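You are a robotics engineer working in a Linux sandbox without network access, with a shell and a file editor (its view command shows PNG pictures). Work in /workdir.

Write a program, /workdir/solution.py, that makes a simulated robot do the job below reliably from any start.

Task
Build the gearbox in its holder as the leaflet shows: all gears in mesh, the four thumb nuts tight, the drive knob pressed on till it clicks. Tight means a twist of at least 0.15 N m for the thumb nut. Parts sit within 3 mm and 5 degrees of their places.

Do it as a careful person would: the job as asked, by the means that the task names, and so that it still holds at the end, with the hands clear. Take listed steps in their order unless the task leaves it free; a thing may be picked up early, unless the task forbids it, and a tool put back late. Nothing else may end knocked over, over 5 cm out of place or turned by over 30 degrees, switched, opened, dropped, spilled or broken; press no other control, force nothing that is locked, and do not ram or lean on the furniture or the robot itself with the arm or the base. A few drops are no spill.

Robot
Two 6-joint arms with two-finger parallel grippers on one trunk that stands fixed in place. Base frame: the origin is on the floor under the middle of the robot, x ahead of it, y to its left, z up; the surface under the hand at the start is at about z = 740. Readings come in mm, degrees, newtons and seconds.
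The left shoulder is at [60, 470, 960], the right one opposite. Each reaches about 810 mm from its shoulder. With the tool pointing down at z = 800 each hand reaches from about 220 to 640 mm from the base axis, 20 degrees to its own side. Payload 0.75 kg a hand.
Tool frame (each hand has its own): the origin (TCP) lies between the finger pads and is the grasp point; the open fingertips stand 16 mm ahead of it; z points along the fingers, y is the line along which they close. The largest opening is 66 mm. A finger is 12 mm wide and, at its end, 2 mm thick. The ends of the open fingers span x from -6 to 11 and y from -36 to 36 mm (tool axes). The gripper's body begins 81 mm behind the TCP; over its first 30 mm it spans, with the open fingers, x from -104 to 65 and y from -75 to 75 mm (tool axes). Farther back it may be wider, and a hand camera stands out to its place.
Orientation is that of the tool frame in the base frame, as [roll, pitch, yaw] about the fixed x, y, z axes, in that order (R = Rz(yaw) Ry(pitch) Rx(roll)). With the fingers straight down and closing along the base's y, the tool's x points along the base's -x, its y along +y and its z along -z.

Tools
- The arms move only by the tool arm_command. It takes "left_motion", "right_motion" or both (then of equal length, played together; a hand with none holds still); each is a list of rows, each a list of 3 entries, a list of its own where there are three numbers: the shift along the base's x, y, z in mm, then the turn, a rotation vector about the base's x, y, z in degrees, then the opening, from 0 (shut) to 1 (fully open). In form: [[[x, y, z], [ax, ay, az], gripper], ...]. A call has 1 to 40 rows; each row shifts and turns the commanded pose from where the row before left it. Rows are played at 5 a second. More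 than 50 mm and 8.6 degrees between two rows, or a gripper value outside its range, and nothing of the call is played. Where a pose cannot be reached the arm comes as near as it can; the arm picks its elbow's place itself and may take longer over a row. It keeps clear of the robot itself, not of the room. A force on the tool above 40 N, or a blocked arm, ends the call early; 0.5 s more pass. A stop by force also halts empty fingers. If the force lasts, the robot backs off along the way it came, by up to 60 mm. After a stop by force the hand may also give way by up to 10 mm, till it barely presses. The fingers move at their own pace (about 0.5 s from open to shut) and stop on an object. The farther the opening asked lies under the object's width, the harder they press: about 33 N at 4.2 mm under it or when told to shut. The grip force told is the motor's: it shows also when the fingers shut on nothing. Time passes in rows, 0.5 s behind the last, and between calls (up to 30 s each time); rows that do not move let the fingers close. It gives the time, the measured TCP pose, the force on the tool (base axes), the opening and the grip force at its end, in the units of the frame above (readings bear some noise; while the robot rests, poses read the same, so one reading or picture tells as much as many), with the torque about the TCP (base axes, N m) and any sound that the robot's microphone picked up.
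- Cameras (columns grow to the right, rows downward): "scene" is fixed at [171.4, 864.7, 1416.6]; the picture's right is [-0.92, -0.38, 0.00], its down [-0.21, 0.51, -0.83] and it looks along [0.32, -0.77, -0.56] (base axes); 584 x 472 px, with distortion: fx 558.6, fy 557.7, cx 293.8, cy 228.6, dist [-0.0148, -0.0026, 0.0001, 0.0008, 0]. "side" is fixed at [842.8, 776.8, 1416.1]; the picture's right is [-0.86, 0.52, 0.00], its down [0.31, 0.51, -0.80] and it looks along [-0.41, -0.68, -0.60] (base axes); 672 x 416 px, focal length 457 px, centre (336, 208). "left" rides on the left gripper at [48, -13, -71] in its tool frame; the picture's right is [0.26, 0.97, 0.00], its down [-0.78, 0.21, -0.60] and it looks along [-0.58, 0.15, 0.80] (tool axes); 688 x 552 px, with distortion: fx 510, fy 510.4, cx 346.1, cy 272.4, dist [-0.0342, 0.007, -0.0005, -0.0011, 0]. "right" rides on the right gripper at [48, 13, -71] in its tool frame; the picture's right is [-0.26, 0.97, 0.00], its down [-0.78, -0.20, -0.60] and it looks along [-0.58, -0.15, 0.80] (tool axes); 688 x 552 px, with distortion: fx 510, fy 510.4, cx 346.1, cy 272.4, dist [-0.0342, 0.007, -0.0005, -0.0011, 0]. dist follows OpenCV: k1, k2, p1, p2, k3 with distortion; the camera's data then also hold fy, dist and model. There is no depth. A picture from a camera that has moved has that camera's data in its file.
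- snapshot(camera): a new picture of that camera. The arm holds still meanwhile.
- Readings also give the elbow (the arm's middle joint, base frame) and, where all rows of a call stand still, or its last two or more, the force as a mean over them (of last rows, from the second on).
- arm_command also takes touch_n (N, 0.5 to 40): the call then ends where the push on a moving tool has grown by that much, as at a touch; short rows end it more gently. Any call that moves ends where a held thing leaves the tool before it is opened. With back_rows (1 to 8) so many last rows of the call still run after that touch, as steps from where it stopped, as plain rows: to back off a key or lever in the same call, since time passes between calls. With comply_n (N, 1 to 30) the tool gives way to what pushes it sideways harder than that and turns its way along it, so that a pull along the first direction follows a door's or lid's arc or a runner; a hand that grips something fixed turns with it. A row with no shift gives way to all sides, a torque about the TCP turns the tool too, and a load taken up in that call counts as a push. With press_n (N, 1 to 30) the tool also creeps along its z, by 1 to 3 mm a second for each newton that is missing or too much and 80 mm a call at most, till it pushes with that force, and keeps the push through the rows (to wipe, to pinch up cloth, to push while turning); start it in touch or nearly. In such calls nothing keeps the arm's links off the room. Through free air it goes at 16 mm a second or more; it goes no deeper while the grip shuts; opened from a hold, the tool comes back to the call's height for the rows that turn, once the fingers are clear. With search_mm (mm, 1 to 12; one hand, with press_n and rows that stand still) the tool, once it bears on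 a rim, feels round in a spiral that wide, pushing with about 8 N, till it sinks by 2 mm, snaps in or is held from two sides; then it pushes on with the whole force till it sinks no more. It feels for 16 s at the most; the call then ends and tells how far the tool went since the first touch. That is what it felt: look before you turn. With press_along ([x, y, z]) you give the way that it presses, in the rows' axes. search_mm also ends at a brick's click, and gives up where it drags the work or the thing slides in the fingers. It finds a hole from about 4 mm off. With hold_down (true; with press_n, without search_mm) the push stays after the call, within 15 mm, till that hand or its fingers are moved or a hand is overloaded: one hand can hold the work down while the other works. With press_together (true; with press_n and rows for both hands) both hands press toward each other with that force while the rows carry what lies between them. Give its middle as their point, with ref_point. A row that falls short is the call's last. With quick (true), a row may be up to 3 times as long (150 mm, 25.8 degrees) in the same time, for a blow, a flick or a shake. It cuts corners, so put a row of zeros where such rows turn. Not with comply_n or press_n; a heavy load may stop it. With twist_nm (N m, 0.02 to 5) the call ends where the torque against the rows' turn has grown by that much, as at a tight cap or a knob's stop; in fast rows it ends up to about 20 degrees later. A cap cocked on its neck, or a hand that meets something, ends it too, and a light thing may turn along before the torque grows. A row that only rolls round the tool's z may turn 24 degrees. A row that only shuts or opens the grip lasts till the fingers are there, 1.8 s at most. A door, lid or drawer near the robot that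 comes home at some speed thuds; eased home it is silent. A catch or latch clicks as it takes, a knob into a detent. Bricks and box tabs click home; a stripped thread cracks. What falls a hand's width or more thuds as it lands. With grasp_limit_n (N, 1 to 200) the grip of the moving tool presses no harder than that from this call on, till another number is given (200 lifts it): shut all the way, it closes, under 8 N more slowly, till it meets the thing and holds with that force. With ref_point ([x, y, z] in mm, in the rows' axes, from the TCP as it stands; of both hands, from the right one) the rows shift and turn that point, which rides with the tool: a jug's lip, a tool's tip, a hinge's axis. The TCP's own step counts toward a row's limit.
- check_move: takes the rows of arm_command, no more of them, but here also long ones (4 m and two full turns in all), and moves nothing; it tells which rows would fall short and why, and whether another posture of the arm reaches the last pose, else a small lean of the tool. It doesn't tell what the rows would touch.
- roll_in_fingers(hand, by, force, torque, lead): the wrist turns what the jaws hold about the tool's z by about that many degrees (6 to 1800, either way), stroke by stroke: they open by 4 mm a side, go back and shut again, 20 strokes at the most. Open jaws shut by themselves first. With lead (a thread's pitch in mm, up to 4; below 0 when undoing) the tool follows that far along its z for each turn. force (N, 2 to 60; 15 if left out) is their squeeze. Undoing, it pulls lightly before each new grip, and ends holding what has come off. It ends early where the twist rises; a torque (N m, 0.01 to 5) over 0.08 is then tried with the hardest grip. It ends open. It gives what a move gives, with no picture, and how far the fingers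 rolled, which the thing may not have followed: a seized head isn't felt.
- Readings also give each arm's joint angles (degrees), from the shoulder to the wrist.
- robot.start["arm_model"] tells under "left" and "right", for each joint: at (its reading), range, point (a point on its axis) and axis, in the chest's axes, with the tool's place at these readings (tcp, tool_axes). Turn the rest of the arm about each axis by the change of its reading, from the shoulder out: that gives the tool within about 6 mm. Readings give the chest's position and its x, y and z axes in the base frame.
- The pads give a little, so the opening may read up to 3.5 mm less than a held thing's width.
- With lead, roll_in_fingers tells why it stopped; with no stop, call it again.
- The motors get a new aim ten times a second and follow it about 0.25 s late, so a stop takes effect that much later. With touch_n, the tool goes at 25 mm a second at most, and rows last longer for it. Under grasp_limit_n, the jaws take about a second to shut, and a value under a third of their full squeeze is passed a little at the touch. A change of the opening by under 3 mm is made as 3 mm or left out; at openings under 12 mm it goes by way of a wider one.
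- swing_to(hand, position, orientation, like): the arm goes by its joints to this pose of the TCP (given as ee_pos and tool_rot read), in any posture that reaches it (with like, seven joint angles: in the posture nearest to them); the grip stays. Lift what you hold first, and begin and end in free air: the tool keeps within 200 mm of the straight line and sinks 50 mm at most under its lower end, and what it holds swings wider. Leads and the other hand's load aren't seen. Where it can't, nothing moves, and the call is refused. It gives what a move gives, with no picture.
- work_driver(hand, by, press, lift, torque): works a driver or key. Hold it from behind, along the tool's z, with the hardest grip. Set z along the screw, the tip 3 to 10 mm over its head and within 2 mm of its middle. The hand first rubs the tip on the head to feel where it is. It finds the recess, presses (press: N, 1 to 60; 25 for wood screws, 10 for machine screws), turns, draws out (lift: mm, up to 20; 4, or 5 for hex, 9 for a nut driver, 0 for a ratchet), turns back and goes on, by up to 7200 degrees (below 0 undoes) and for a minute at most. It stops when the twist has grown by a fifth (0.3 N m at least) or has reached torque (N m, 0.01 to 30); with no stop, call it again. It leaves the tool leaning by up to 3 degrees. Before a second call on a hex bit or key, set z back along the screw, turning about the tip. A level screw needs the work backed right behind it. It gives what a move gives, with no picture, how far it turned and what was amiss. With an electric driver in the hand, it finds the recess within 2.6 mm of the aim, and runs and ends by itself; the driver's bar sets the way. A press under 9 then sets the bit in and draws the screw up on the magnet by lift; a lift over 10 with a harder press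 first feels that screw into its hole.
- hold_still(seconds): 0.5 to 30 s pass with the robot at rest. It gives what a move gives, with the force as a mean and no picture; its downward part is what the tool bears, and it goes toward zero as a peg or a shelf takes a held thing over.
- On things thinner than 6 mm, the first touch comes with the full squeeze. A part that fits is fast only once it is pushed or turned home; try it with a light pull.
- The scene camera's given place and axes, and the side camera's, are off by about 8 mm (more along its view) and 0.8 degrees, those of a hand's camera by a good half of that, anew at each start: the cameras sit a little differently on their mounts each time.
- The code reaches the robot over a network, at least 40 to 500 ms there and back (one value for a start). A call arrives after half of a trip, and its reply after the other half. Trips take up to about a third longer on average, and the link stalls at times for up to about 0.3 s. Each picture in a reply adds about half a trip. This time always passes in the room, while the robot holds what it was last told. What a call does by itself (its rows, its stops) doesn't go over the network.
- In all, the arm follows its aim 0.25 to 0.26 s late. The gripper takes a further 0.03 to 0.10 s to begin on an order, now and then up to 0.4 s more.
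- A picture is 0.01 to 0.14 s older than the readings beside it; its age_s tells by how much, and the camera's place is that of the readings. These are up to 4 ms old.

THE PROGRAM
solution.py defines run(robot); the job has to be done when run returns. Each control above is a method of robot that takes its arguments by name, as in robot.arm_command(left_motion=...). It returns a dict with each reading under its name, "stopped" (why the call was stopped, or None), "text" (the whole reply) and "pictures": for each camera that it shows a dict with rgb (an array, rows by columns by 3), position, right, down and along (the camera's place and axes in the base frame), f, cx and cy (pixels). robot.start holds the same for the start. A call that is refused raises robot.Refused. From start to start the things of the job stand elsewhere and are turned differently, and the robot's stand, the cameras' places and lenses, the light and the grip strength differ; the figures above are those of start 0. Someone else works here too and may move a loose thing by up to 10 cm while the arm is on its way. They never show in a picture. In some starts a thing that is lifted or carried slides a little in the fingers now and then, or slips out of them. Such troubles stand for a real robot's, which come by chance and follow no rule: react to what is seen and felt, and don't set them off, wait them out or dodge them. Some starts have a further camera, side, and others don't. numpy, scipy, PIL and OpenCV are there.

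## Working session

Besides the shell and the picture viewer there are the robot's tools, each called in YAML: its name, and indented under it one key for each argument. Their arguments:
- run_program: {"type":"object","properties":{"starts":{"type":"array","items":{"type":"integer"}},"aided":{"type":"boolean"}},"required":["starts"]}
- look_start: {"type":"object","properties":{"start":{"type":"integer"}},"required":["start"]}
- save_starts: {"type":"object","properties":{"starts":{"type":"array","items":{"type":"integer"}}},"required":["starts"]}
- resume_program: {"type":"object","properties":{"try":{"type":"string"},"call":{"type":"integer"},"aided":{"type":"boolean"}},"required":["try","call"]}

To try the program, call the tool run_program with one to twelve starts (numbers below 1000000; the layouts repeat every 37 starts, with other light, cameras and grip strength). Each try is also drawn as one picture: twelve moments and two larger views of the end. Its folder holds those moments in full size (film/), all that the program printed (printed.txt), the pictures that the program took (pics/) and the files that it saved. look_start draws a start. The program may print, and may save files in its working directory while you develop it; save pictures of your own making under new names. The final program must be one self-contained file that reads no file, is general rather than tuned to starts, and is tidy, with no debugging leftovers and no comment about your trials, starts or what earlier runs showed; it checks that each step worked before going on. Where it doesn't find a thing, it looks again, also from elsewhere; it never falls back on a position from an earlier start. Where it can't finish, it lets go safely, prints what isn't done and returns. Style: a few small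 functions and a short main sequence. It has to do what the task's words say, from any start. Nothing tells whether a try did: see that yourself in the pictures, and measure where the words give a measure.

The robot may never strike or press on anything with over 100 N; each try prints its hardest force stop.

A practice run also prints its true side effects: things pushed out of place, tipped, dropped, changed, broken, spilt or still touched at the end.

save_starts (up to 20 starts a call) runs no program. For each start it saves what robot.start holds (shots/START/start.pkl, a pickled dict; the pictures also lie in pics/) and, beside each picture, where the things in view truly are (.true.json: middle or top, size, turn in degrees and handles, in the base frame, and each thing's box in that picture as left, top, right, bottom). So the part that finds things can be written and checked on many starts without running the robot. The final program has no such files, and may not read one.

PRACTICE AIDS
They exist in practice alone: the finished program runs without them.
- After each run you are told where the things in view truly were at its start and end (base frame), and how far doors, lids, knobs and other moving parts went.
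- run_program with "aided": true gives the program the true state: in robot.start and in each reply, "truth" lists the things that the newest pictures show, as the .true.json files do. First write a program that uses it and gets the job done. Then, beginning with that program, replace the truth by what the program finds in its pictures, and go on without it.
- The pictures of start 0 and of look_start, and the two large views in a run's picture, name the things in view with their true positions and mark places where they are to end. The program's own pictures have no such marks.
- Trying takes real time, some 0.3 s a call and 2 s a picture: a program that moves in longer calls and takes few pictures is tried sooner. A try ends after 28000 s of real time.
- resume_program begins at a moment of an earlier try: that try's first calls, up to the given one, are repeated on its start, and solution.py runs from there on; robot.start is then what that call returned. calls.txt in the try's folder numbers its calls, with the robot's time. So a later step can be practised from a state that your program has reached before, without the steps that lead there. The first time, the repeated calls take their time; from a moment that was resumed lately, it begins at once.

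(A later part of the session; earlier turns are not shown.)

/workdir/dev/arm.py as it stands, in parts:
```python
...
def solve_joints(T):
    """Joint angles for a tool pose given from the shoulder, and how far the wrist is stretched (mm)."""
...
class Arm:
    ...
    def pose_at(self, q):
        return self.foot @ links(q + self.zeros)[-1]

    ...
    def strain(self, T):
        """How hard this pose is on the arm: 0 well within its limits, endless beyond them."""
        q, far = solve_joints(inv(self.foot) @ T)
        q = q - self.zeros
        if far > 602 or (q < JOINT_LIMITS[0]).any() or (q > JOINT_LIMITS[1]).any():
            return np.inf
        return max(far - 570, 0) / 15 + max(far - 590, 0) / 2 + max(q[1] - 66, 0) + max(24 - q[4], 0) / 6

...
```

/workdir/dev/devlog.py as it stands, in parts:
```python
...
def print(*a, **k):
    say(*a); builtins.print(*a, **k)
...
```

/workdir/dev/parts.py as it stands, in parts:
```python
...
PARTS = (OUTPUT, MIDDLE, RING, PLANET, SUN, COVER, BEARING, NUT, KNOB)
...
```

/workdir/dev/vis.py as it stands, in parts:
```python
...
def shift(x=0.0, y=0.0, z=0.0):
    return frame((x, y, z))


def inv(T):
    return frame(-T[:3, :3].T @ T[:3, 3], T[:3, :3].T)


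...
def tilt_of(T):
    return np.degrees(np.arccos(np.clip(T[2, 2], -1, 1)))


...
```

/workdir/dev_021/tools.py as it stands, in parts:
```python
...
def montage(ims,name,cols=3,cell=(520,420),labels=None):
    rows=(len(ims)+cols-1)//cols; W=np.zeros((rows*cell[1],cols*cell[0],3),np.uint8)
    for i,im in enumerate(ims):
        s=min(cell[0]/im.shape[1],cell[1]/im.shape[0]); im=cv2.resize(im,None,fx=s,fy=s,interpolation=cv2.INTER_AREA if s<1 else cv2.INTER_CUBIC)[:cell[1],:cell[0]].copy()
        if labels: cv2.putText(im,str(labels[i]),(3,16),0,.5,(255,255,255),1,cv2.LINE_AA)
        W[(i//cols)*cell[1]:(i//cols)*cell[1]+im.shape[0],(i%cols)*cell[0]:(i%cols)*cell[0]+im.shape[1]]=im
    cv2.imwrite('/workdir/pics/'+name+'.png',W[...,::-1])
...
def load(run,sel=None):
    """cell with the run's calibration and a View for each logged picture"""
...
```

```bash
cd /workdir && for s in 0 1 8 9 20 22 25 29 30 32; do echo "-- $s"; grep -E '^== drop|skipped|Not done' runs/026_start$s/log.txt | cut -c1-100; done
```

```text
-- 0
== drop output carrier 42 [514.55 428.27 750.  ] 100 9.831301638764259
== drop middle carrier 47 [516.04 278.25 750.  ] 45 14.806903093256315
== drop sun gear 52 [531.9  -84.34 750.  ] 45 14.825014420544818
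== drop thumb nut 57 [ 408.73 -300.94  750.  ] 45 10.04755535760662
== drop planet gear 62 [ 502.31 -281.97  750.  ] 100 5.838651142604299
== drop drive knob 67 [ 397.3  -191.43  750.  ] 45 2.159684058812628
== drop ball bearing 72 [ 336.02 -317.56  750.  ] 100 14.885580997860123
== drop thumb nut 77 [433.18 131.51 750.  ] 45 12.279471080360697
== drop planet gear 82 [351.62  68.43 750.  ] 45 7.832271809372746
== drop cover 87 [ 649.74 -389.26  750.  ] 100 0.91813860367849
== drop ring gear 92 [411.26 356.28 750.  ] 45 7.97500531604305
== drop planet gear 97 [ 526.24 -428.56  750.  ] 45 12.009814923076647
-- 1
== drop output carrier 42 [432.44 316.32 750.  ] 100 5.3931335312012
== drop middle carrier 47 [389.7  192.16 750.  ] 100 8.23200307509856
skipped it is not where it was
== drop thumb nut 53 [484.9  156.44 750.  ] 100 5.666435094821895
== drop planet gear 58 [ 505.29 -312.19  750.  ] 100 12.920891087115514
== drop drive knob 63 [ 377.21 -114.78  750.  ] 100 13.845177589496535
== drop ball bearing 68 [ 363.09 -290.82  750.  ] 45 6.715243081282576
== drop thumb nut 73 [625.75 103.65 750.  ] 45 12.25851303082958
== drop planet gear 78 [281.7   90.66 750.  ] 100 14.150049734297403
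== drop cover 83 [601.09 -89.24 750.  ] 100 1.7337477290551435
== drop ring gear 88 [382.13 478.47 750.  ] 100 9.685487221587296
== drop planet gear 93 [ 288.67 -100.96  750.  ] 100 13.04968126947929
-- 8
== drop output carrier 42 [404.24 292.63 750.  ] 45 3.6915741140417637
== drop middle carrier 47 [482.41 239.75 750.  ] 45 14.925084260491541
== drop sun gear 52 [573.51 294.04 750.  ] 45 2.25002697427417
== drop thumb nut 57 [340.93 253.79 750.  ] 100 1.6733453737577852
== drop planet gear 62 [ 361.58 -110.77  750.  ] 100 14.01230640736214
== drop drive knob 67 [ 522.76 -235.99  750.  ] 45 5.81878436533806
== drop ball bearing 72 [ 381.21 -258.77  750.  ] 100 13.4119790816751
== drop thumb nut 77 [413.76  -2.47 750.  ] 100 1.7256692642803917
== drop planet gear 82 [409.73  76.1  750.  ] 100 10.285963367877796
== drop cover 87 [474.89 -97.54 750.  ] 100 11.968223095594466
== drop ring gear 92 [435.06 513.18 750.  ] 100 1.257938279300765
== drop planet gear 97 [ 636.25 -152.34  750.  ] 100 2.738976129820112
-- 9
== drop output carrier 42 [429.83 235.56 750.  ] 45 10.376142235739156
== drop middle carrier 47 [333.95  61.18 750.  ] 100 6.677894195510919
== drop sun gear 52 [542.57 160.21 750.  ] 100 1.1463029469115138
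== drop thumb nut 57 [315.12 -42.06 750.  ] 100 13.993821061764635
== drop planet gear 62 [ 422.37 -207.88  750.  ] 45 1.4416466550531626
== drop drive knob 67 [ 444.92 -392.14  750.  ] 100 11.555356685717102
== drop ball bearing 72 [ 439.49 -311.19  750.  ] 45 4.48103901884164
== drop thumb nut 77 [333.88 267.2  750.  ] 45 0.1519303392491722
== drop planet gear 82 [422.31   7.13 750.  ] 100 2.1964542012098343
== drop cover 87 [ 518.87 -190.85  750.  ] 45 6.060779369157217
== drop ring gear 92 [389.35 367.7  750.  ] 100 2.2211619572932917
== drop planet gear 97 [ 620.18 -229.31  750.  ] 100 5.162220099002401
-- 20
== drop output carrier 42 [438.94 240.56 750.  ] 100 4.497959945546902
== drop middle carrier 47 [582.37 291.01 750.  ] 45 9.570900229363948
== drop sun gear 52 [347.68  22.41 750.  ] 100 1.0419391582523152
== drop thumb nut 57 [604.26 120.98 750.  ] 100 1.6789079311967954
== drop planet gear 62 [598.83 -60.66 750.  ] 100 12.347360315181513
== drop drive knob 67 [ 361.34 -367.47  750.  ] 100 1.2533147384937777
== drop ball bearing 72 [ 341.61 -246.12  750.  ] 45 10.3770848705622
== drop thumb nut 77 [327.9  122.07 750.  ] 100 6.43183344071372
== drop planet gear 82 [305.13  75.02 750.  ] 100 5.429864544628229
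== drop cover 87 [ 530.42 -223.14  750.  ] 100 9.080522316638188
== drop ring gear 92 [310.83 331.47 750.  ] 100 5.9435076989536215
== drop planet gear 97 [266.73 190.33 750.  ] 45 12.642937176493495
-- 22
== drop output carrier 42 [396.24 218.99 750.  ] 100 13.916037725029515
== drop middle carrier 47 [646.51 173.7  750.  ] 100 10.894609940358363
== drop sun gear 52 [481.98 229.54 750.  ] 45 5.7803094865782265
== drop thumb nut 57 [ 399.34 -128.45  750.  ] 100 2.4340026879633987
== drop planet gear 62 [667.76 -71.35 750.  ] 45 6.619080015007282
== drop drive knob 67 [ 608.92 -247.8   750.  ] 100 7.3912252745734595
== drop ball bearing 72 [ 390.63 -342.21  750.  ] 100 5.541176193129804
== drop thumb nut 77 [620.2  -44.45 750.  ] 100 3.801080463101751
== drop planet gear 82 [ 557.19 -311.23  750.  ] 100 12.250235369001372
== drop cover 87 [ 548.15 -121.88  750.  ] 100 2.8519707822401057
== drop ring gear 92 [378.09 430.15 750.  ] 100 11.742980590535236
== drop planet gear 97 [374.88 116.47 750.  ] 100 6.604438712575302
-- 25
== drop output carrier 42 [494.77 221.1  750.  ] 45 13.215337654233037
== drop middle carrier 47 [345.65 131.84 750.  ] 45 5.752395827296887
== drop sun gear 52 [369.61   7.93 750.  ] 100 6.031822658941303
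== drop thumb nut 57 [ 349.23 -268.21  750.  ] 45 11.845711985238173
== drop planet gear 62 [262.31 -38.06 750.  ] 45 12.05807639278212
== drop drive knob 67 [ 628.48 -286.61  750.  ] 45 1.6568306683842366
== drop ball bearing 72 [ 397.14 -369.09  750.  ] 100 11.796856185287076
== drop thumb nut 77 [591.28 124.39 750.  ] 45 11.244743370549115
== drop planet gear 82 [581.28  58.54 750.  ] 100 9.534394616018082
== drop cover 87 [ 525.86 -160.31  750.  ] 100 4.51378385390513
== drop ring gear 92 [488.77 378.98 750.  ] 100 13.868660616338078
== drop planet gear 97 [577.26 -28.76 750.  ] 45 4.528841693092359
-- 29
== drop output carrier 43 [311.34 221.02 750.  ] 100 7.168825491562573
== drop middle carrier 48 [367.85 312.41 750.  ] 45 8.726387885785481
== drop sun gear 53 [425.3  401.75 750.  ] 100 5.6636883730550736
== drop thumb nut 58 [361.88 118.84 750.  ] 45 0.6008433797364487
skipped the fingers do not close on it
== drop drive knob 64 [ 553.31 -172.56  750.  ] 100 7.2280771601256255
== drop ball bearing 69 [ 458.59 -209.2   750.  ] 100 13.099824615104081
== drop thumb nut 74 [443.71 282.49 750.  ] 100 11.542491054298582
== drop planet gear 79 [ 288.8  -157.96  750.  ] 100 12.570704467015894
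== drop cover 84 [530.22 -43.57 750.  ] 100 3.1514419106939506
== drop ring gear 89 [540.29 353.22 750.  ] 45 2.1009621857850775
== drop planet gear 94 [349.96  30.26 750.  ] 45 13.058451505951925
-- 30
== drop output carrier 42 [298.13 169.33 750.  ] 100 6.057452246247773
== drop middle carrier 47 [447.68 185.1  750.  ] 100 8.29878046731678
== drop sun gear 52 [318.2  -95.33 750.  ] 100 8.295194346485385
== drop thumb nut 57 [518.51 130.15 750.  ] 100 7.718825272012309
== drop planet gear 62 [ 366.47 -320.56  750.  ] 100 8.69798499507801
== drop drive knob 67 [ 574.85 -300.61  750.  ] 100 1.5280688953981731
== drop ball bearing 72 [ 304.55 -365.06  750.  ] 100 11.088711841485058
== drop thumb nut 77 [ 362.97 -188.02  750.  ] 100 12.466197654664013
== drop planet gear 82 [386.2    4.17 750.  ] 45 10.255810546089211
== drop cover 87 [ 480.91 -128.13  750.  ] 45 8.727014270431345
== drop ring gear 92 [334.57 353.01 750.  ] 100 7.770602977650955
== drop planet gear 97 [ 519.94 -215.16  750.  ] 45 10.385262185420029
-- 32
== drop output carrier 42 [344.09 336.59 750.  ] 100 3.3349160237598108
== drop middle carrier 47 [479.73 387.65 750.  ] 100 5.292099875942187
== drop sun gear 52 [649.92 504.93 750.  ] 100 4.446360516968369
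== drop thumb nut 57 [614.56 351.48 750.  ] 100 1.8978978623691478
== drop planet gear 62 [296.7  165.21 750.  ] 45 0.062240918312994054
== drop drive knob 67 [443.78 -50.79 750.  ] 100 3.460116076614594
== drop ball bearing 72 [303.8  -17.05 750.  ] 100 10.920265272209239
skipped it is not where it was
== drop planet gear 78 [437.44  48.81 750.  ] 100 8.32958092207185
== drop cover 83 [570.95 -23.49 750.  ] 100 14.614176079356039
== drop ring gear 88 [358.84 595.01 750.  ] 100 3.044967404550603
== drop planet gear 93 [ 312.54 -157.22  750.  ] 100 6.67441173168109
```

```bash
cd /workdir/dev && cat > w1.py <<'E'
from tools import *
import sys
# first picture after each drop of given parts
names=sys.argv[1].split(','); off=int(sys.argv[2]) if len(sys.argv)>2 else 0
ims=[];lab=[]
for s in (0,1,8,9,20,22,25,29,30,32):
    D=pickle.load(open(f'/workdir/runs/026_start{s}/log.pkl','rb'))
    for n,first,p,h,lean in D['notes']:
        if any(n.startswith(k) for k in names):
            im=cv2.imdecode(D['log'][first+off]['pic']['rgb'],1)
            ims.append(np.clip(im[::-1,::-1]*1.2,0,255).astype(np.uint8)[60:500,70:620]); lab.append(f'{s} {n[:6]} {first} h{h}')
montage(ims,'a',5,(360,288),lab)
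E
python3 w1.py output,middle
```

```text
(no output)
```

View /workdir/pics/a.png

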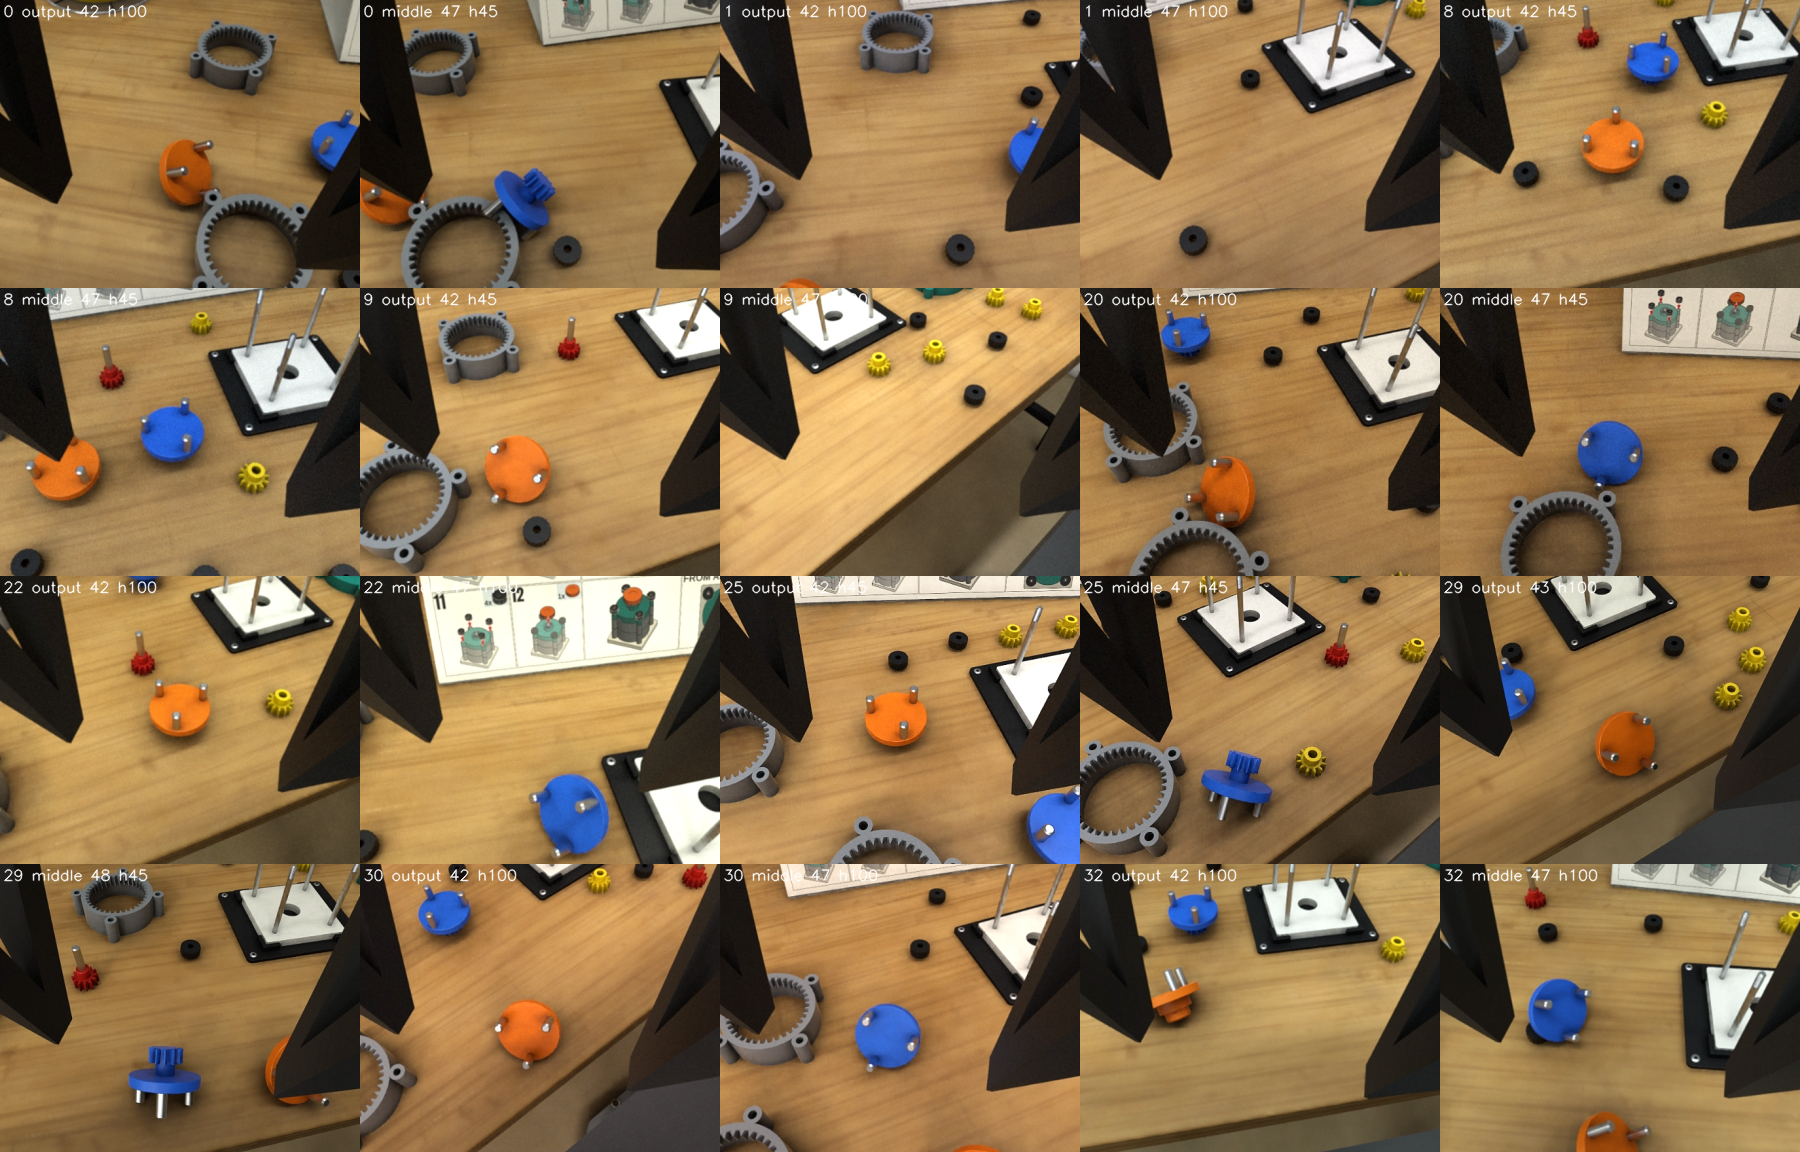

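```bash
cd /workdir/dev && python3 w1.py sun,drive && cp ../pics/a.png ../pics/b.png && python3 w1.py thumb,ball; cat j7.py
```

```text
import pickle,sys,glob,numpy as np
np.set_printoptions(suppress=True,precision=1,linewidth=200)
for f in sorted(glob.glob('/workdir/runs/02[2-9]_*/log.pkl')):
    D=pickle.load(open(f,'rb')); T=D['trace']
    for i,(n,k,kw,r) in enumerate(T):
        if r.get('stopped') and 'left the tool' in r['stopped']:
            print(f,n,r['stopped'][:30],r.get('heard'))
            for n,k,kw,r in T[i-3:i+2]:
                h='left' if 'left_motion' in kw or kw.get('hand')=='left' else 'right'
                rows=kw.get(h+'_motion',[])
                print('   ',n,k[:5],h[0],len(rows),'t',r['time'],r[h+'_ee_pos'],'w',r[h+'_width'],'g',r[h+'_grip_force'],r[h+'_contact_force'],np.array([np.linalg.norm(x[0]) for x in rows]) if len(rows)<16 else '',{a:b for a,b in kw.items() if 'motion' not in a})
```

View /workdir/pics/b.png

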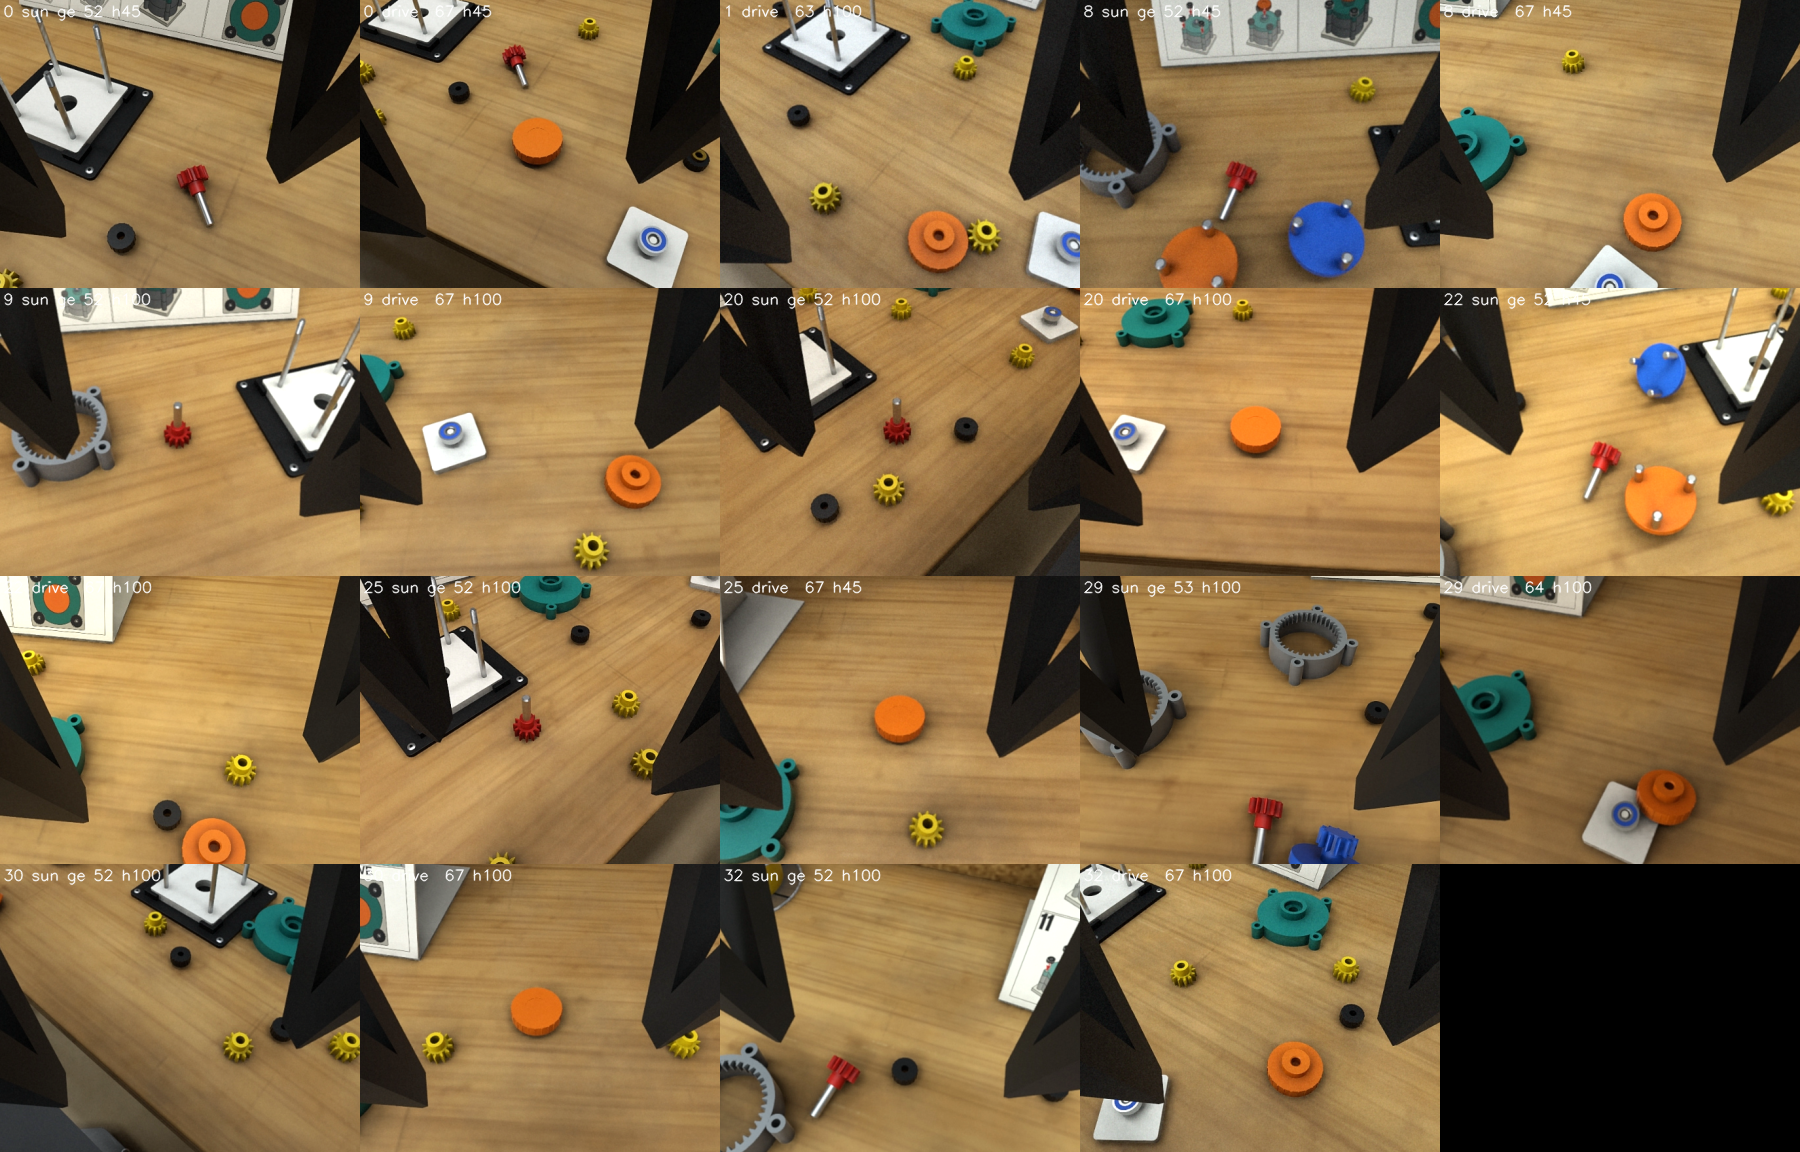

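```bash
cd /workdir && cat > dev/sunlog.sh <<'E'
#!/bin/bash
# print the sun's part of a log
awk '/^== planet gear 6/{f=1} /^== sun gear/{f=0} f' runs/$1/log.txt | grep -v -E '!!|move' | cut -c1-${2:-150}
E
chmod +x dev/sunlog.sh; for r in 025_start19 025_start20 025_start22; do echo "#### $r"; dev/sunlog.sh $r | awk '/in hand/{n++} n>=2'; done
```

```text
#### 025_start19
  in hand [-0.16 -0.05  0.22 -0.1  -0.16  0.12] share 0.75 7 width 6.6
  casing [-0.95  0.63  0.38  0.03  0.01  0.  ] share 0.61 350
  core [ 0.01 -0.02 -0.3   0.03 -0.01 -0.05] [  -0.2     0.05   18.3     0.01   -0.03 -112.99] share 0.71 196
   line [ 0.4 -0.3] [-0.11 -0.07 -0.19] h 6.0 F 2.3
   line [-0.28 -0.42] [-0.03  0.06 -0.56] h 5.9 F 0.1
   line [-0.31 -0.21] [-0.    0.09 -0.08] h 6.0 F -0.1
   sink 5.0 [ 1.68 -1.17 23.76 -0.36 -0.59  0.07] F 2.4 
   sink 4.5 [ 2.26 -1.35 20.87 -0.35 -0.59  0.07] F 2.5 
   sink 3.8 [ 2.06 -1.3  17.58 -0.29 -0.47  0.11] F 2.9 
   line [-0.83 -0.12] [-0.08 -0.05 -0.11] h 6.0 F 2.9
   line [ 0.65 -0.46] [-0.31 -0.26 -0.07] h 5.5 F 0.7
   line [-1.74 -1.04] [-0.03  0.17 -0.93] h 5.9 F -0.3
   line [0.91 0.02] [-0.48 -0.24 -0.27] h 5.7 F -0.1
   line [-1.07  0.13] [-0.18  0.11 -0.27] h 6.0 F 0.1
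   line [ 1.26 -0.15] [-0.61 -0.29 -0.02] h 5.9 F -0.5
   line [-1.15 -0.03] [-0.24  0.11 -0.26] h 6.3 F 0.6
   line [0.1  0.03] [-0.4  -0.06 -0.25] h 5.7 F -1.6
   sink 4.7 [ 0.42 -0.17 12.42  0.27 -0.04  0.27] F 3.0 
   sink 4.3 [ 0.9  -0.48 12.12  0.34  0.01  0.27] F 5.5 
   spiral 1.6 [ 1.41 -0.17 11.66  0.59 -0.12  0.2 ] F 5.3
   spiral 2.2 [-2.14  2.03  7.    1.2   0.75  0.05] F -0.5
  [pic 93 call 454 t 852]
  in hand [-0.2  -0.08  0.26 -0.1   0.83 -1.21] share 0.77 7 width 6.6
   sink 4.5 [ 1.01  0.21  0.71  0.05  0.18 -0.14] F 10.3 g
  [pic 94 call 460 t 860]
  see sun gear [ 0.44  0.21  1.39  0.02 -0.09 -0.  ] share 0.81 seen 0.90
  see sun gear [-0.14  0.06  0.25 -0.03 -0.27  0.03] share 0.82 seen 0.90
  casing [-0.47  0.48  0.36 -0.05  0.01  0.07] share 0.76 872
  core [-0.52  0.48  0.    0.   -0.   -0.  ] [ -0.76  -0.36  47.4    0.     0.   178.06] share 0.88 50
#### 025_start20
  in hand [-0.08  0.04  0.03  0.39 -0.03  0.  ] share 0.77 7 width 6.4
  casing [ 0.82 -0.52  0.52  0.02 -0.02  0.02] share 0.68 315
  core [ 0.02 -0.31 -0.55  0.02 -0.01  0.56] [ 0.52 -0.42 18.05  0.02  0.01 75.88] share 0.81 124
   line [-0.72  0.18] [-0.02  0.19  0.24] h 7.4 F 2.5
   line [0.92 0.13] [-0.24 -0.08  0.2 ] h 7.2 F -1.0
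   line [-1.69  0.29] [0.15 0.32 0.22] h 8.0 F -0.6
   line [ 0.02 -0.01] [-0.35 -0.04  0.52] h 9.9 F -1.9
   sink 8.9 [ 0.07 -1.22 21.08  0.02 -0.22 -0.54] F 0.3 
   sink 4.0 [ 0.19  0.2  15.38  0.6  -0.13 -0.51] F -1.1 
   line [ 1.03 -0.23] [-0.83 -0.49  0.51] h 3.8 F -1.1
   line [-2.19  0.07] [-0.18 -0.08 -0.32] h 4.3 F -0.8
   line [ 0.21 -0.15] [-0.56 -0.46 -0.38] h 4.1 F -1.4
   sink 3.1 [ 0.16 -0.34 13.2   0.52  0.03  0.33] F 1.5 
   sink 4.5 [ 0.36 -0.76 12.1   0.49  0.03  0.37] F 1.7 
   spiral 1.6 [ 0.78  0.07 11.73  0.81 -0.08  0.08] F 4.8
   spiral 2.2 [ 0.59  1.72  6.91  1.36 -0.12  0.2 ] F 0.1
  [pic 94 call 446 t 788]
  in hand [-0.38 -0.05  0.18  0.12  1.09 -1.66] share 0.80 7 width 6.6
   sink 4.5 [ 1.15 -0.47  0.05  0.23 -0.09  0.05] F 9.2 g
  [pic 95 call 451 t 796]
  see sun gear [ 0.48  1.09  4.55 -0.46 -0.32 -0.13] share 0.82 seen 0.91
  see sun gear [ 0.14 -0.28 -0.49 -0.21 -0.18 -0.01] share 0.82 seen 0.90
  casing [ 0.78 -0.56  0.88 -0.02  0.11 -0.02] share 0.76 896
  core [-0.71  1.21 -0.   -0.   -0.01 -0.  ] [ 1.07  0.43 47.4  -0.   -0.01 33.39] share 0.80 51
#### 025_start22
  in hand [-0.57 -0.17  0.41 -0.14 -0.24 -0.01] share 0.71 15 width 6.5
  casing [-0.54  0.91  0.72  0.05  0.04  0.11] share 0.62 308
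  core [-0.07 -0.15 -0.26  0.02 -0.02  0.2 ] [  -0.38    0.43   18.34   -0.01   -0.03 -109.  ] share 0.85 123
   line [-1.17  0.25] [-0.09  0.27 -0.02] h 6.3 F 0.7
   line [ 0.31 -0.27] [-0.49  0.22  0.39] h 5.7 F 0.7
   sink 4.7 [-0.15  0.28 21.87  0.33 -0.32 -0.41] F -0.3 
   sink 4.5 [-0.6   1.13 16.55  0.66 -0.11 -0.37] F -0.9 
   line [ 2.4  -0.15] [-0.97 -0.39  0.37] h 5.0 F -0.9
   line [ 0.56 -0.6 ] [-0.62 -0.15 -0.57] h 5.4 F -1.3
   line [-0.94  0.76] [-0.4   0.2  -0.46] h 4.9 F -0.5
   line [ 0.77 -1.07] [-0.56 -0.16 -1.08] h 4.8 F 0.1
   line [-1.76  0.45] [-0.24  0.34 -0.97] h 5.2 F 0.2
   line [-0.73  0.85] [-0.47  0.41 -0.13] h 4.1 F 0.2
   line [ 0.75 -0.64] [-0.53 -0.03 -0.92] h 3.6 F -2.0
   line [-1.27  1.39] [-0.22  0.29 -0.75] h 4.8 F -0.8
   sink 3.8 [ 0.   -3.03 15.17 -0.26 -0.49  0.84] F 2.0 
   sink 4.5 [-0.4  -2.65 11.77 -0.13 -0.41  0.79] F 0.6 
   sink 3.7 [-0.3  -2.67 11.67 -0.13 -0.41  0.79] F 3.9 
   spiral 1.6 [ 0.6  -0.43 11.46  0.34 -0.44  0.23] F 4.0
   spiral 2.2 [ 0.17 -0.67 11.56  0.33 -0.27  0.53] F 5.4
   spiral 2.8 [ 0.72  0.46 11.35  0.56 -0.1   0.39] F 2.5
  stuck at 12.1
  [pic 98 call 491 t 946]
  in hand [-0.18  0.29  0.38 -0.25 -1.37  9.37] share 0.68 15 width 6.3
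  casing [-0.28  0.53  0.03  0.01  0.01  0.47] share 0.63 313
  core [-0.27  0.15  0.08  0.   -0.05 -0.22] [  -0.16    0.64   18.68   -0.04   -0.03 -109.22] share 0.87 116
   line [-1.53 -0.15] [ 0.17  0.05 -0.09] h 5.5 F -1.2
   line [-0.4  -0.01] [-0.   -0.16 -0.05] h 5.0 F -0.1
   sink 4.0 [ 0.73 -0.44 21.62 -0.08 -0.03  0.1 ] F 0.9 
   sink 4.5 [ 0.13  0.46 15.82  0.29  0.22  0.09] F 0.1 
   line [ 1.24 -0.38] [-0.48 -0.57 -0.09] h 4.2 F 0.1
   line [ 0.08 -1.18] [-0.35 -0.46 -0.87] h 5.0 F -0.8
   line [0.08 0.64] [-0.37 -0.34 -0.1 ] h 5.0 F -2.5
   line [-0.1  -1.16] [-0.43 -0.22  0.14] h 5.0 F 0.1
   line [0.8 0.4] [-0.54 -0.43 -0.13] h 5.1 F -1.8
   line [-0.95 -0.64] [-0.6   0.16  0.55] h 6.2 F -1.7
   line [-0.01 -0.33] [-0.46 -0.43 -1.09] h 6.1 F -1.3
   sink 5.1 [ 0.13 -0.11 12.41  0.4   0.28  1.07] F 3.7 
   sink 4.3 [ 0.62 -0.73 12.12  0.28  0.16  1.09] F 4.9 
   spiral 1.6 [-1.08  2.93  4.52  1.4   0.47  0.23] F -1.1
  [pic 99 call 505 t 970]
  in hand [ 0.01  0.03 -0.1  -0.2   0.32 -0.66] share 0.70 15 width 6.5
   sink 2.9 [ 0.39 -0.69  0.62 -0.12 -0.08  0.11] F 7.7 g
  [pic 100 call 511 t 980]
  see sun gear [-0.05 -0.94  0.86  0.1   0.05  0.68] share 0.78 seen 0.89
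  see sun gear [-0.09  0.12  0.2  -0.   -0.14  0.01] share 0.78 seen 0.89
  casing [-0.24  0.78  0.27 -0.09 -0.06  0.04] share 0.68 886
  core [ 0.03  0.78 -0.   -0.   -0.   -0.  ] [  -0.55    0.41   47.4    -0.      0.   -166.2 ] share 0.74 50
```

View /workdir/pics/a.png

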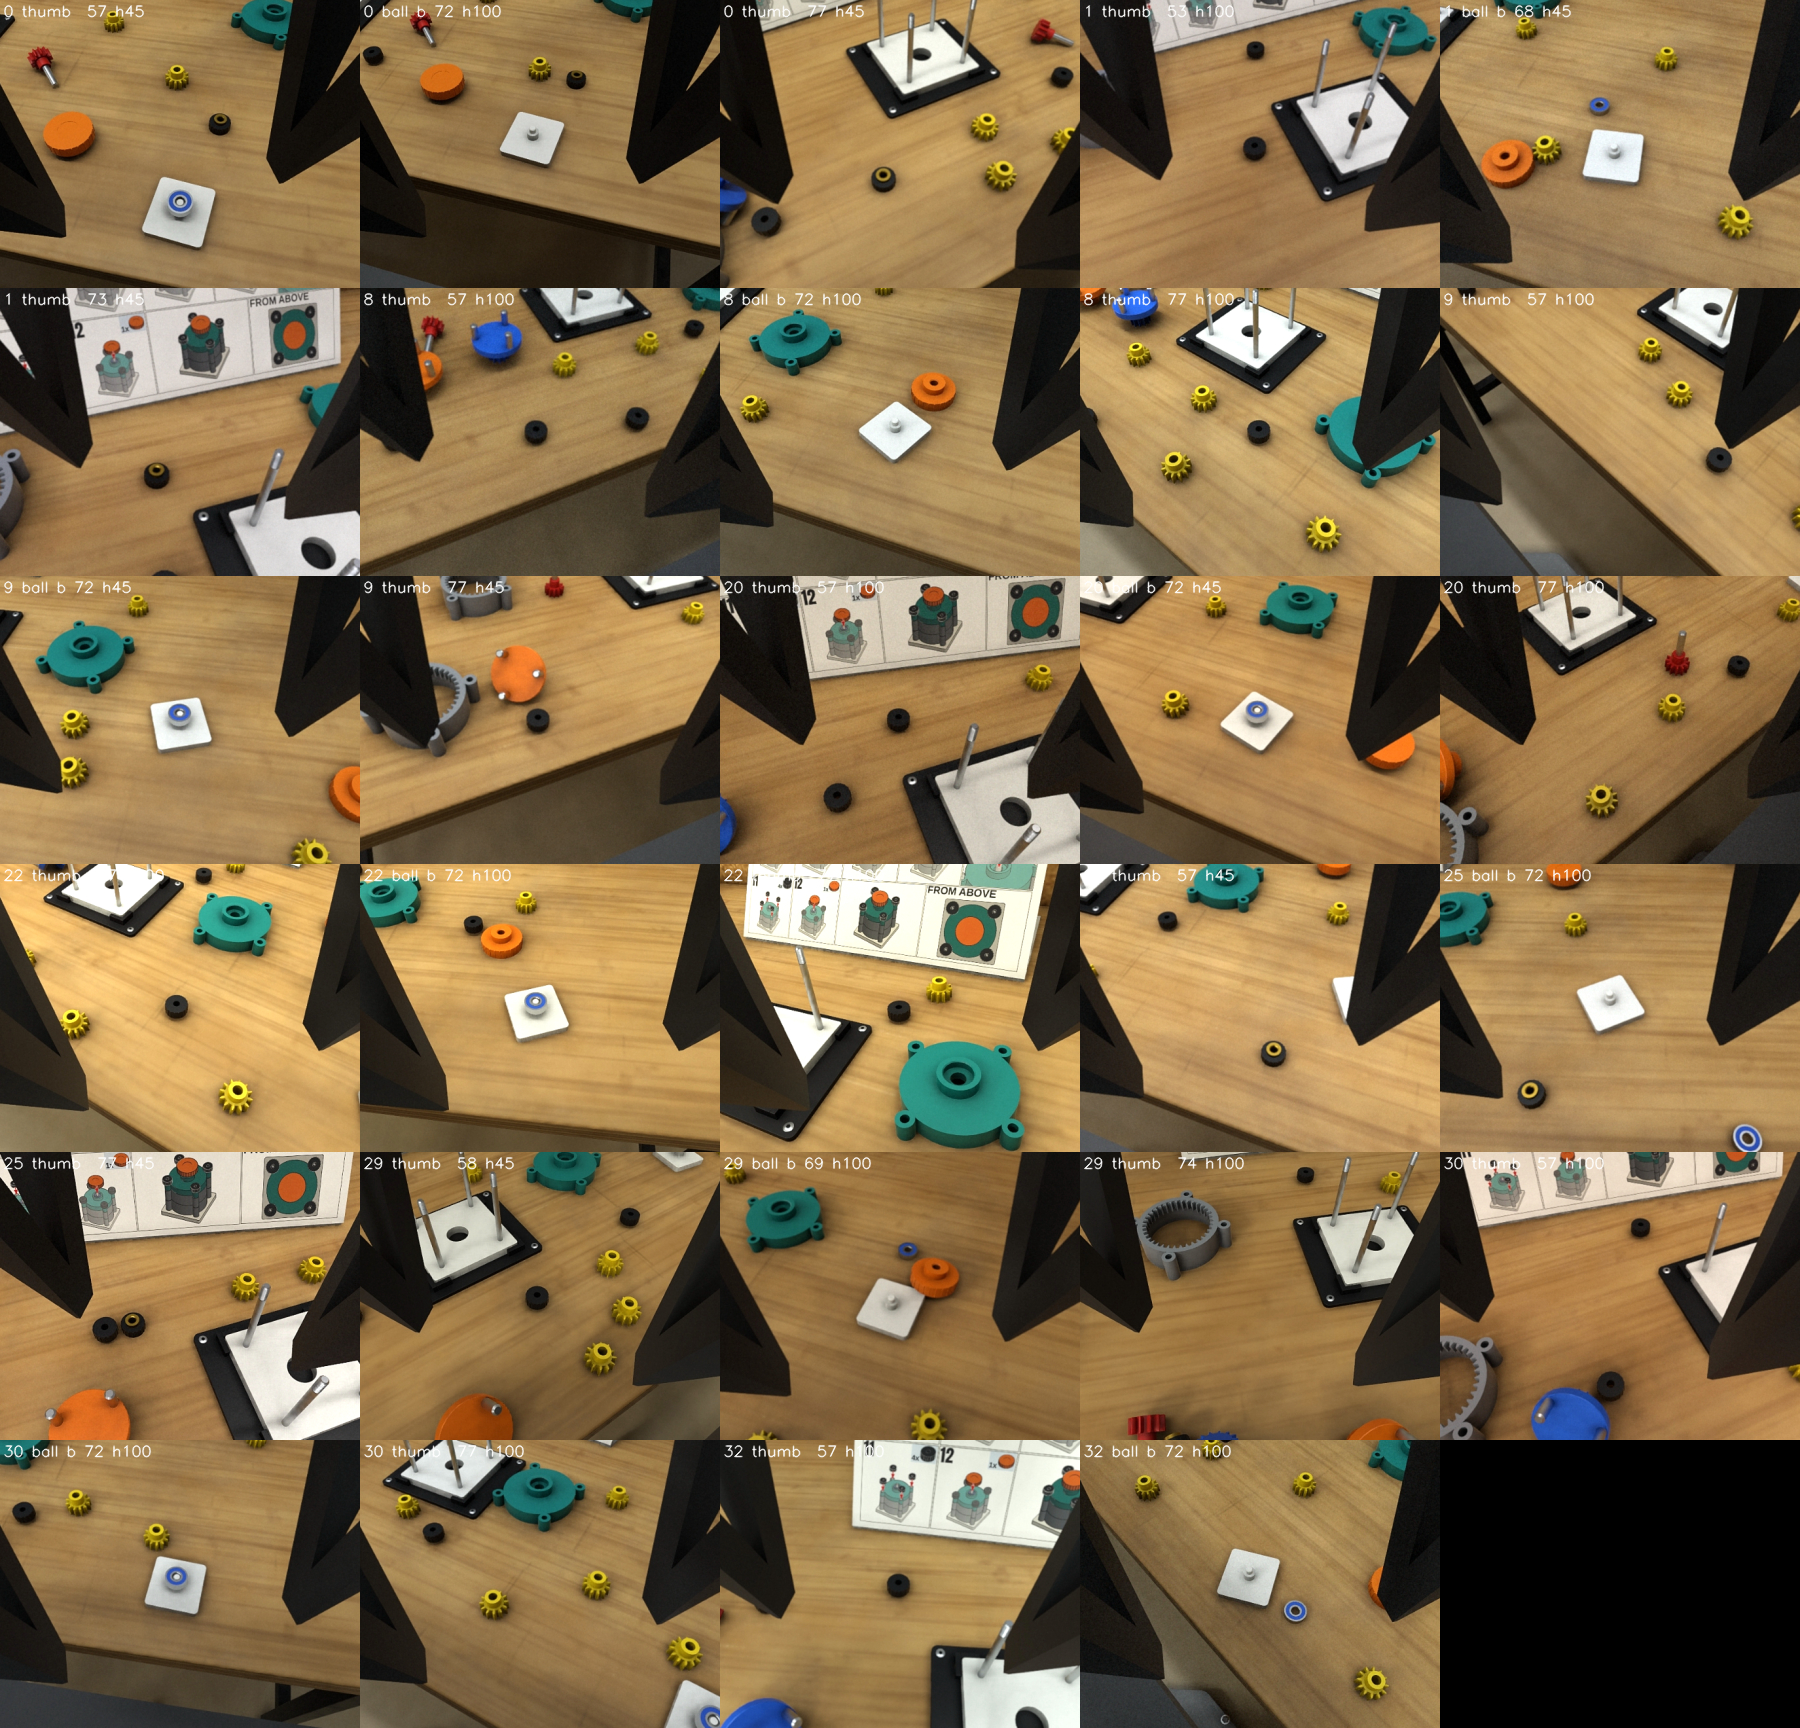

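```bash
cd /workdir/dev && cat > w2.py <<'E'
from tools import *
from cell import *
import glob,re
out=[]
for f in sorted(glob.glob('/workdir/runs/02[45]_*/log.pkl')):
    run=f.split('/')[-2]; c,_,D=load(run,[]); A={a.name:a for a in c.arms}
    for i,l in enumerate(D['log']):
        if l['tag']=='held' and len(l.get('fits',[]))>1:
            a=A[l['cam']]; T=a.pose_at(l['q']); n=len(l['fits'][0][0]['points'])
            name=next(p.name for p in PARTS if len(p.shape.points)==n)
            out.append((max(a.strain(T),a.strain(shift(z=-30)@T)),solve_joints(inv(a.foot)@T)[1],run,i,name,180-tilt_of(T)))
out.sort(reverse=True)
print(len(out),np.percentile([o[0] for o in out if o[0]<1e9],[50,75,90,95,99]))
for o in out[:25]: print('%.1f %.0f %s %d %s lean %.0f'%o)
E
python3 w2.py; cd /workdir; for f in runs/02[45]_*/log.txt; do awk -v f=$f '/stuck at/{n++; s=s" "$3} /^== /{if(n)print f, $0, "stuck:", s; n=0; s=""}' $f | cut -c6-140; done
```

```text
418 [0.   0.   0.51 1.05 2.24]
inf 606 024_start0 86 sun gear lean 33
inf 606 025_start26 106 sun gear lean 9
4.0 595 025_start34 47 ring gear lean 30
3.4 594 025_start33 46 ring gear lean 35
2.8 593 025_start22 103 cover lean 35
2.7 592 024_start0 94 cover lean 36
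2.3 592 024_start11 66 ring gear lean 35
2.0 591 025_start26 103 sun gear lean 16
1.6 590 024_start1 84 sun gear lean 7
1.5 590 025_start33 73 ring gear lean 35
1.3 590 024_start0 120 thumb nut lean 7
1.3 589 025_start22 166 drive knob lean 36
1.3 589 024_start0 131 thumb nut lean 35
1.3 589 024_start0 85 sun gear lean 35
1.3 589 024_start15 46 ring gear lean 30
1.2 589 024_start0 46 ring gear lean 30
1.2 588 025_start22 108 ball bearing lean 36
1.2 588 025_start22 131 thumb nut lean 35
1.2 588 025_start30 133 thumb nut lean 35
1.2 587 024_start1 83 sun gear lean 7
1.1 587 024_start0 84 sun gear lean 36
1.1 587 024_start9 70 ring gear lean 29
1.1 586 024_start0 98 ball bearing lean 36
1.0 586 024_start0 156 drive knob lean 35
1.0 585 025_start34 65 middle carrier lean 25
024_start0/log.txt == setback 1: call 453 t 795 cpu 94 real 1699 stuck:  12.0 11.2 11.7
024_start1/log.txt == sun gear 1: call 452 t 786 cpu 81 real 1821 stuck:  11.7 9.3
024_start13/log.txt == setback 2: call 536 t 906 cpu 109 real 1871 stuck:  16.3
024_start13/log.txt == setback 3: call 563 t 954 cpu 111 real 1975 stuck:  19.7
024_start13/log.txt == ball bearing 1: call 636 t 1088 cpu 114 real 2303 stuck:  20.3 20.7 21.1
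024_start13/log.txt == setback 4: call 1176 t 2023 cpu 148 real 5148 stuck:  8.8 9.1 8.6 8.6 8.6
024_start13/log.txt == drive knob 1: call 1238 t 2138 cpu 150 real 5509 stuck:  9.2 9.0 8.9
024_start16/log.txt == sun gear 1: call 512 t 892 cpu 121 real 1826 stuck:  11.2
024_start17/log.txt == not seated stuck:  11.3
025_start22/log.txt == sun gear 1: call 511 t 980 cpu 119 real 1651 stuck:  12.1
025_start23/log.txt == planet gear 6: call 469 t 788 cpu 107 real 1296 stuck:  17.8
025_start26/log.txt == planet gear 5: call 406 t 760 cpu 91 real 1197 stuck:  17.4
025_start26/log.txt == setback 2: call 505 t 968 cpu 107 real 1767 stuck:  11.2 11.8 2.9
025_start26/log.txt == setback 4: call 552 t 1059 cpu 116 real 1987 stuck:  15.8
025_start33/log.txt == setback 3: call 514 t 1151 cpu 98 real 2114 stuck:  12.1 11.3 11.7 12.0 11.8
```

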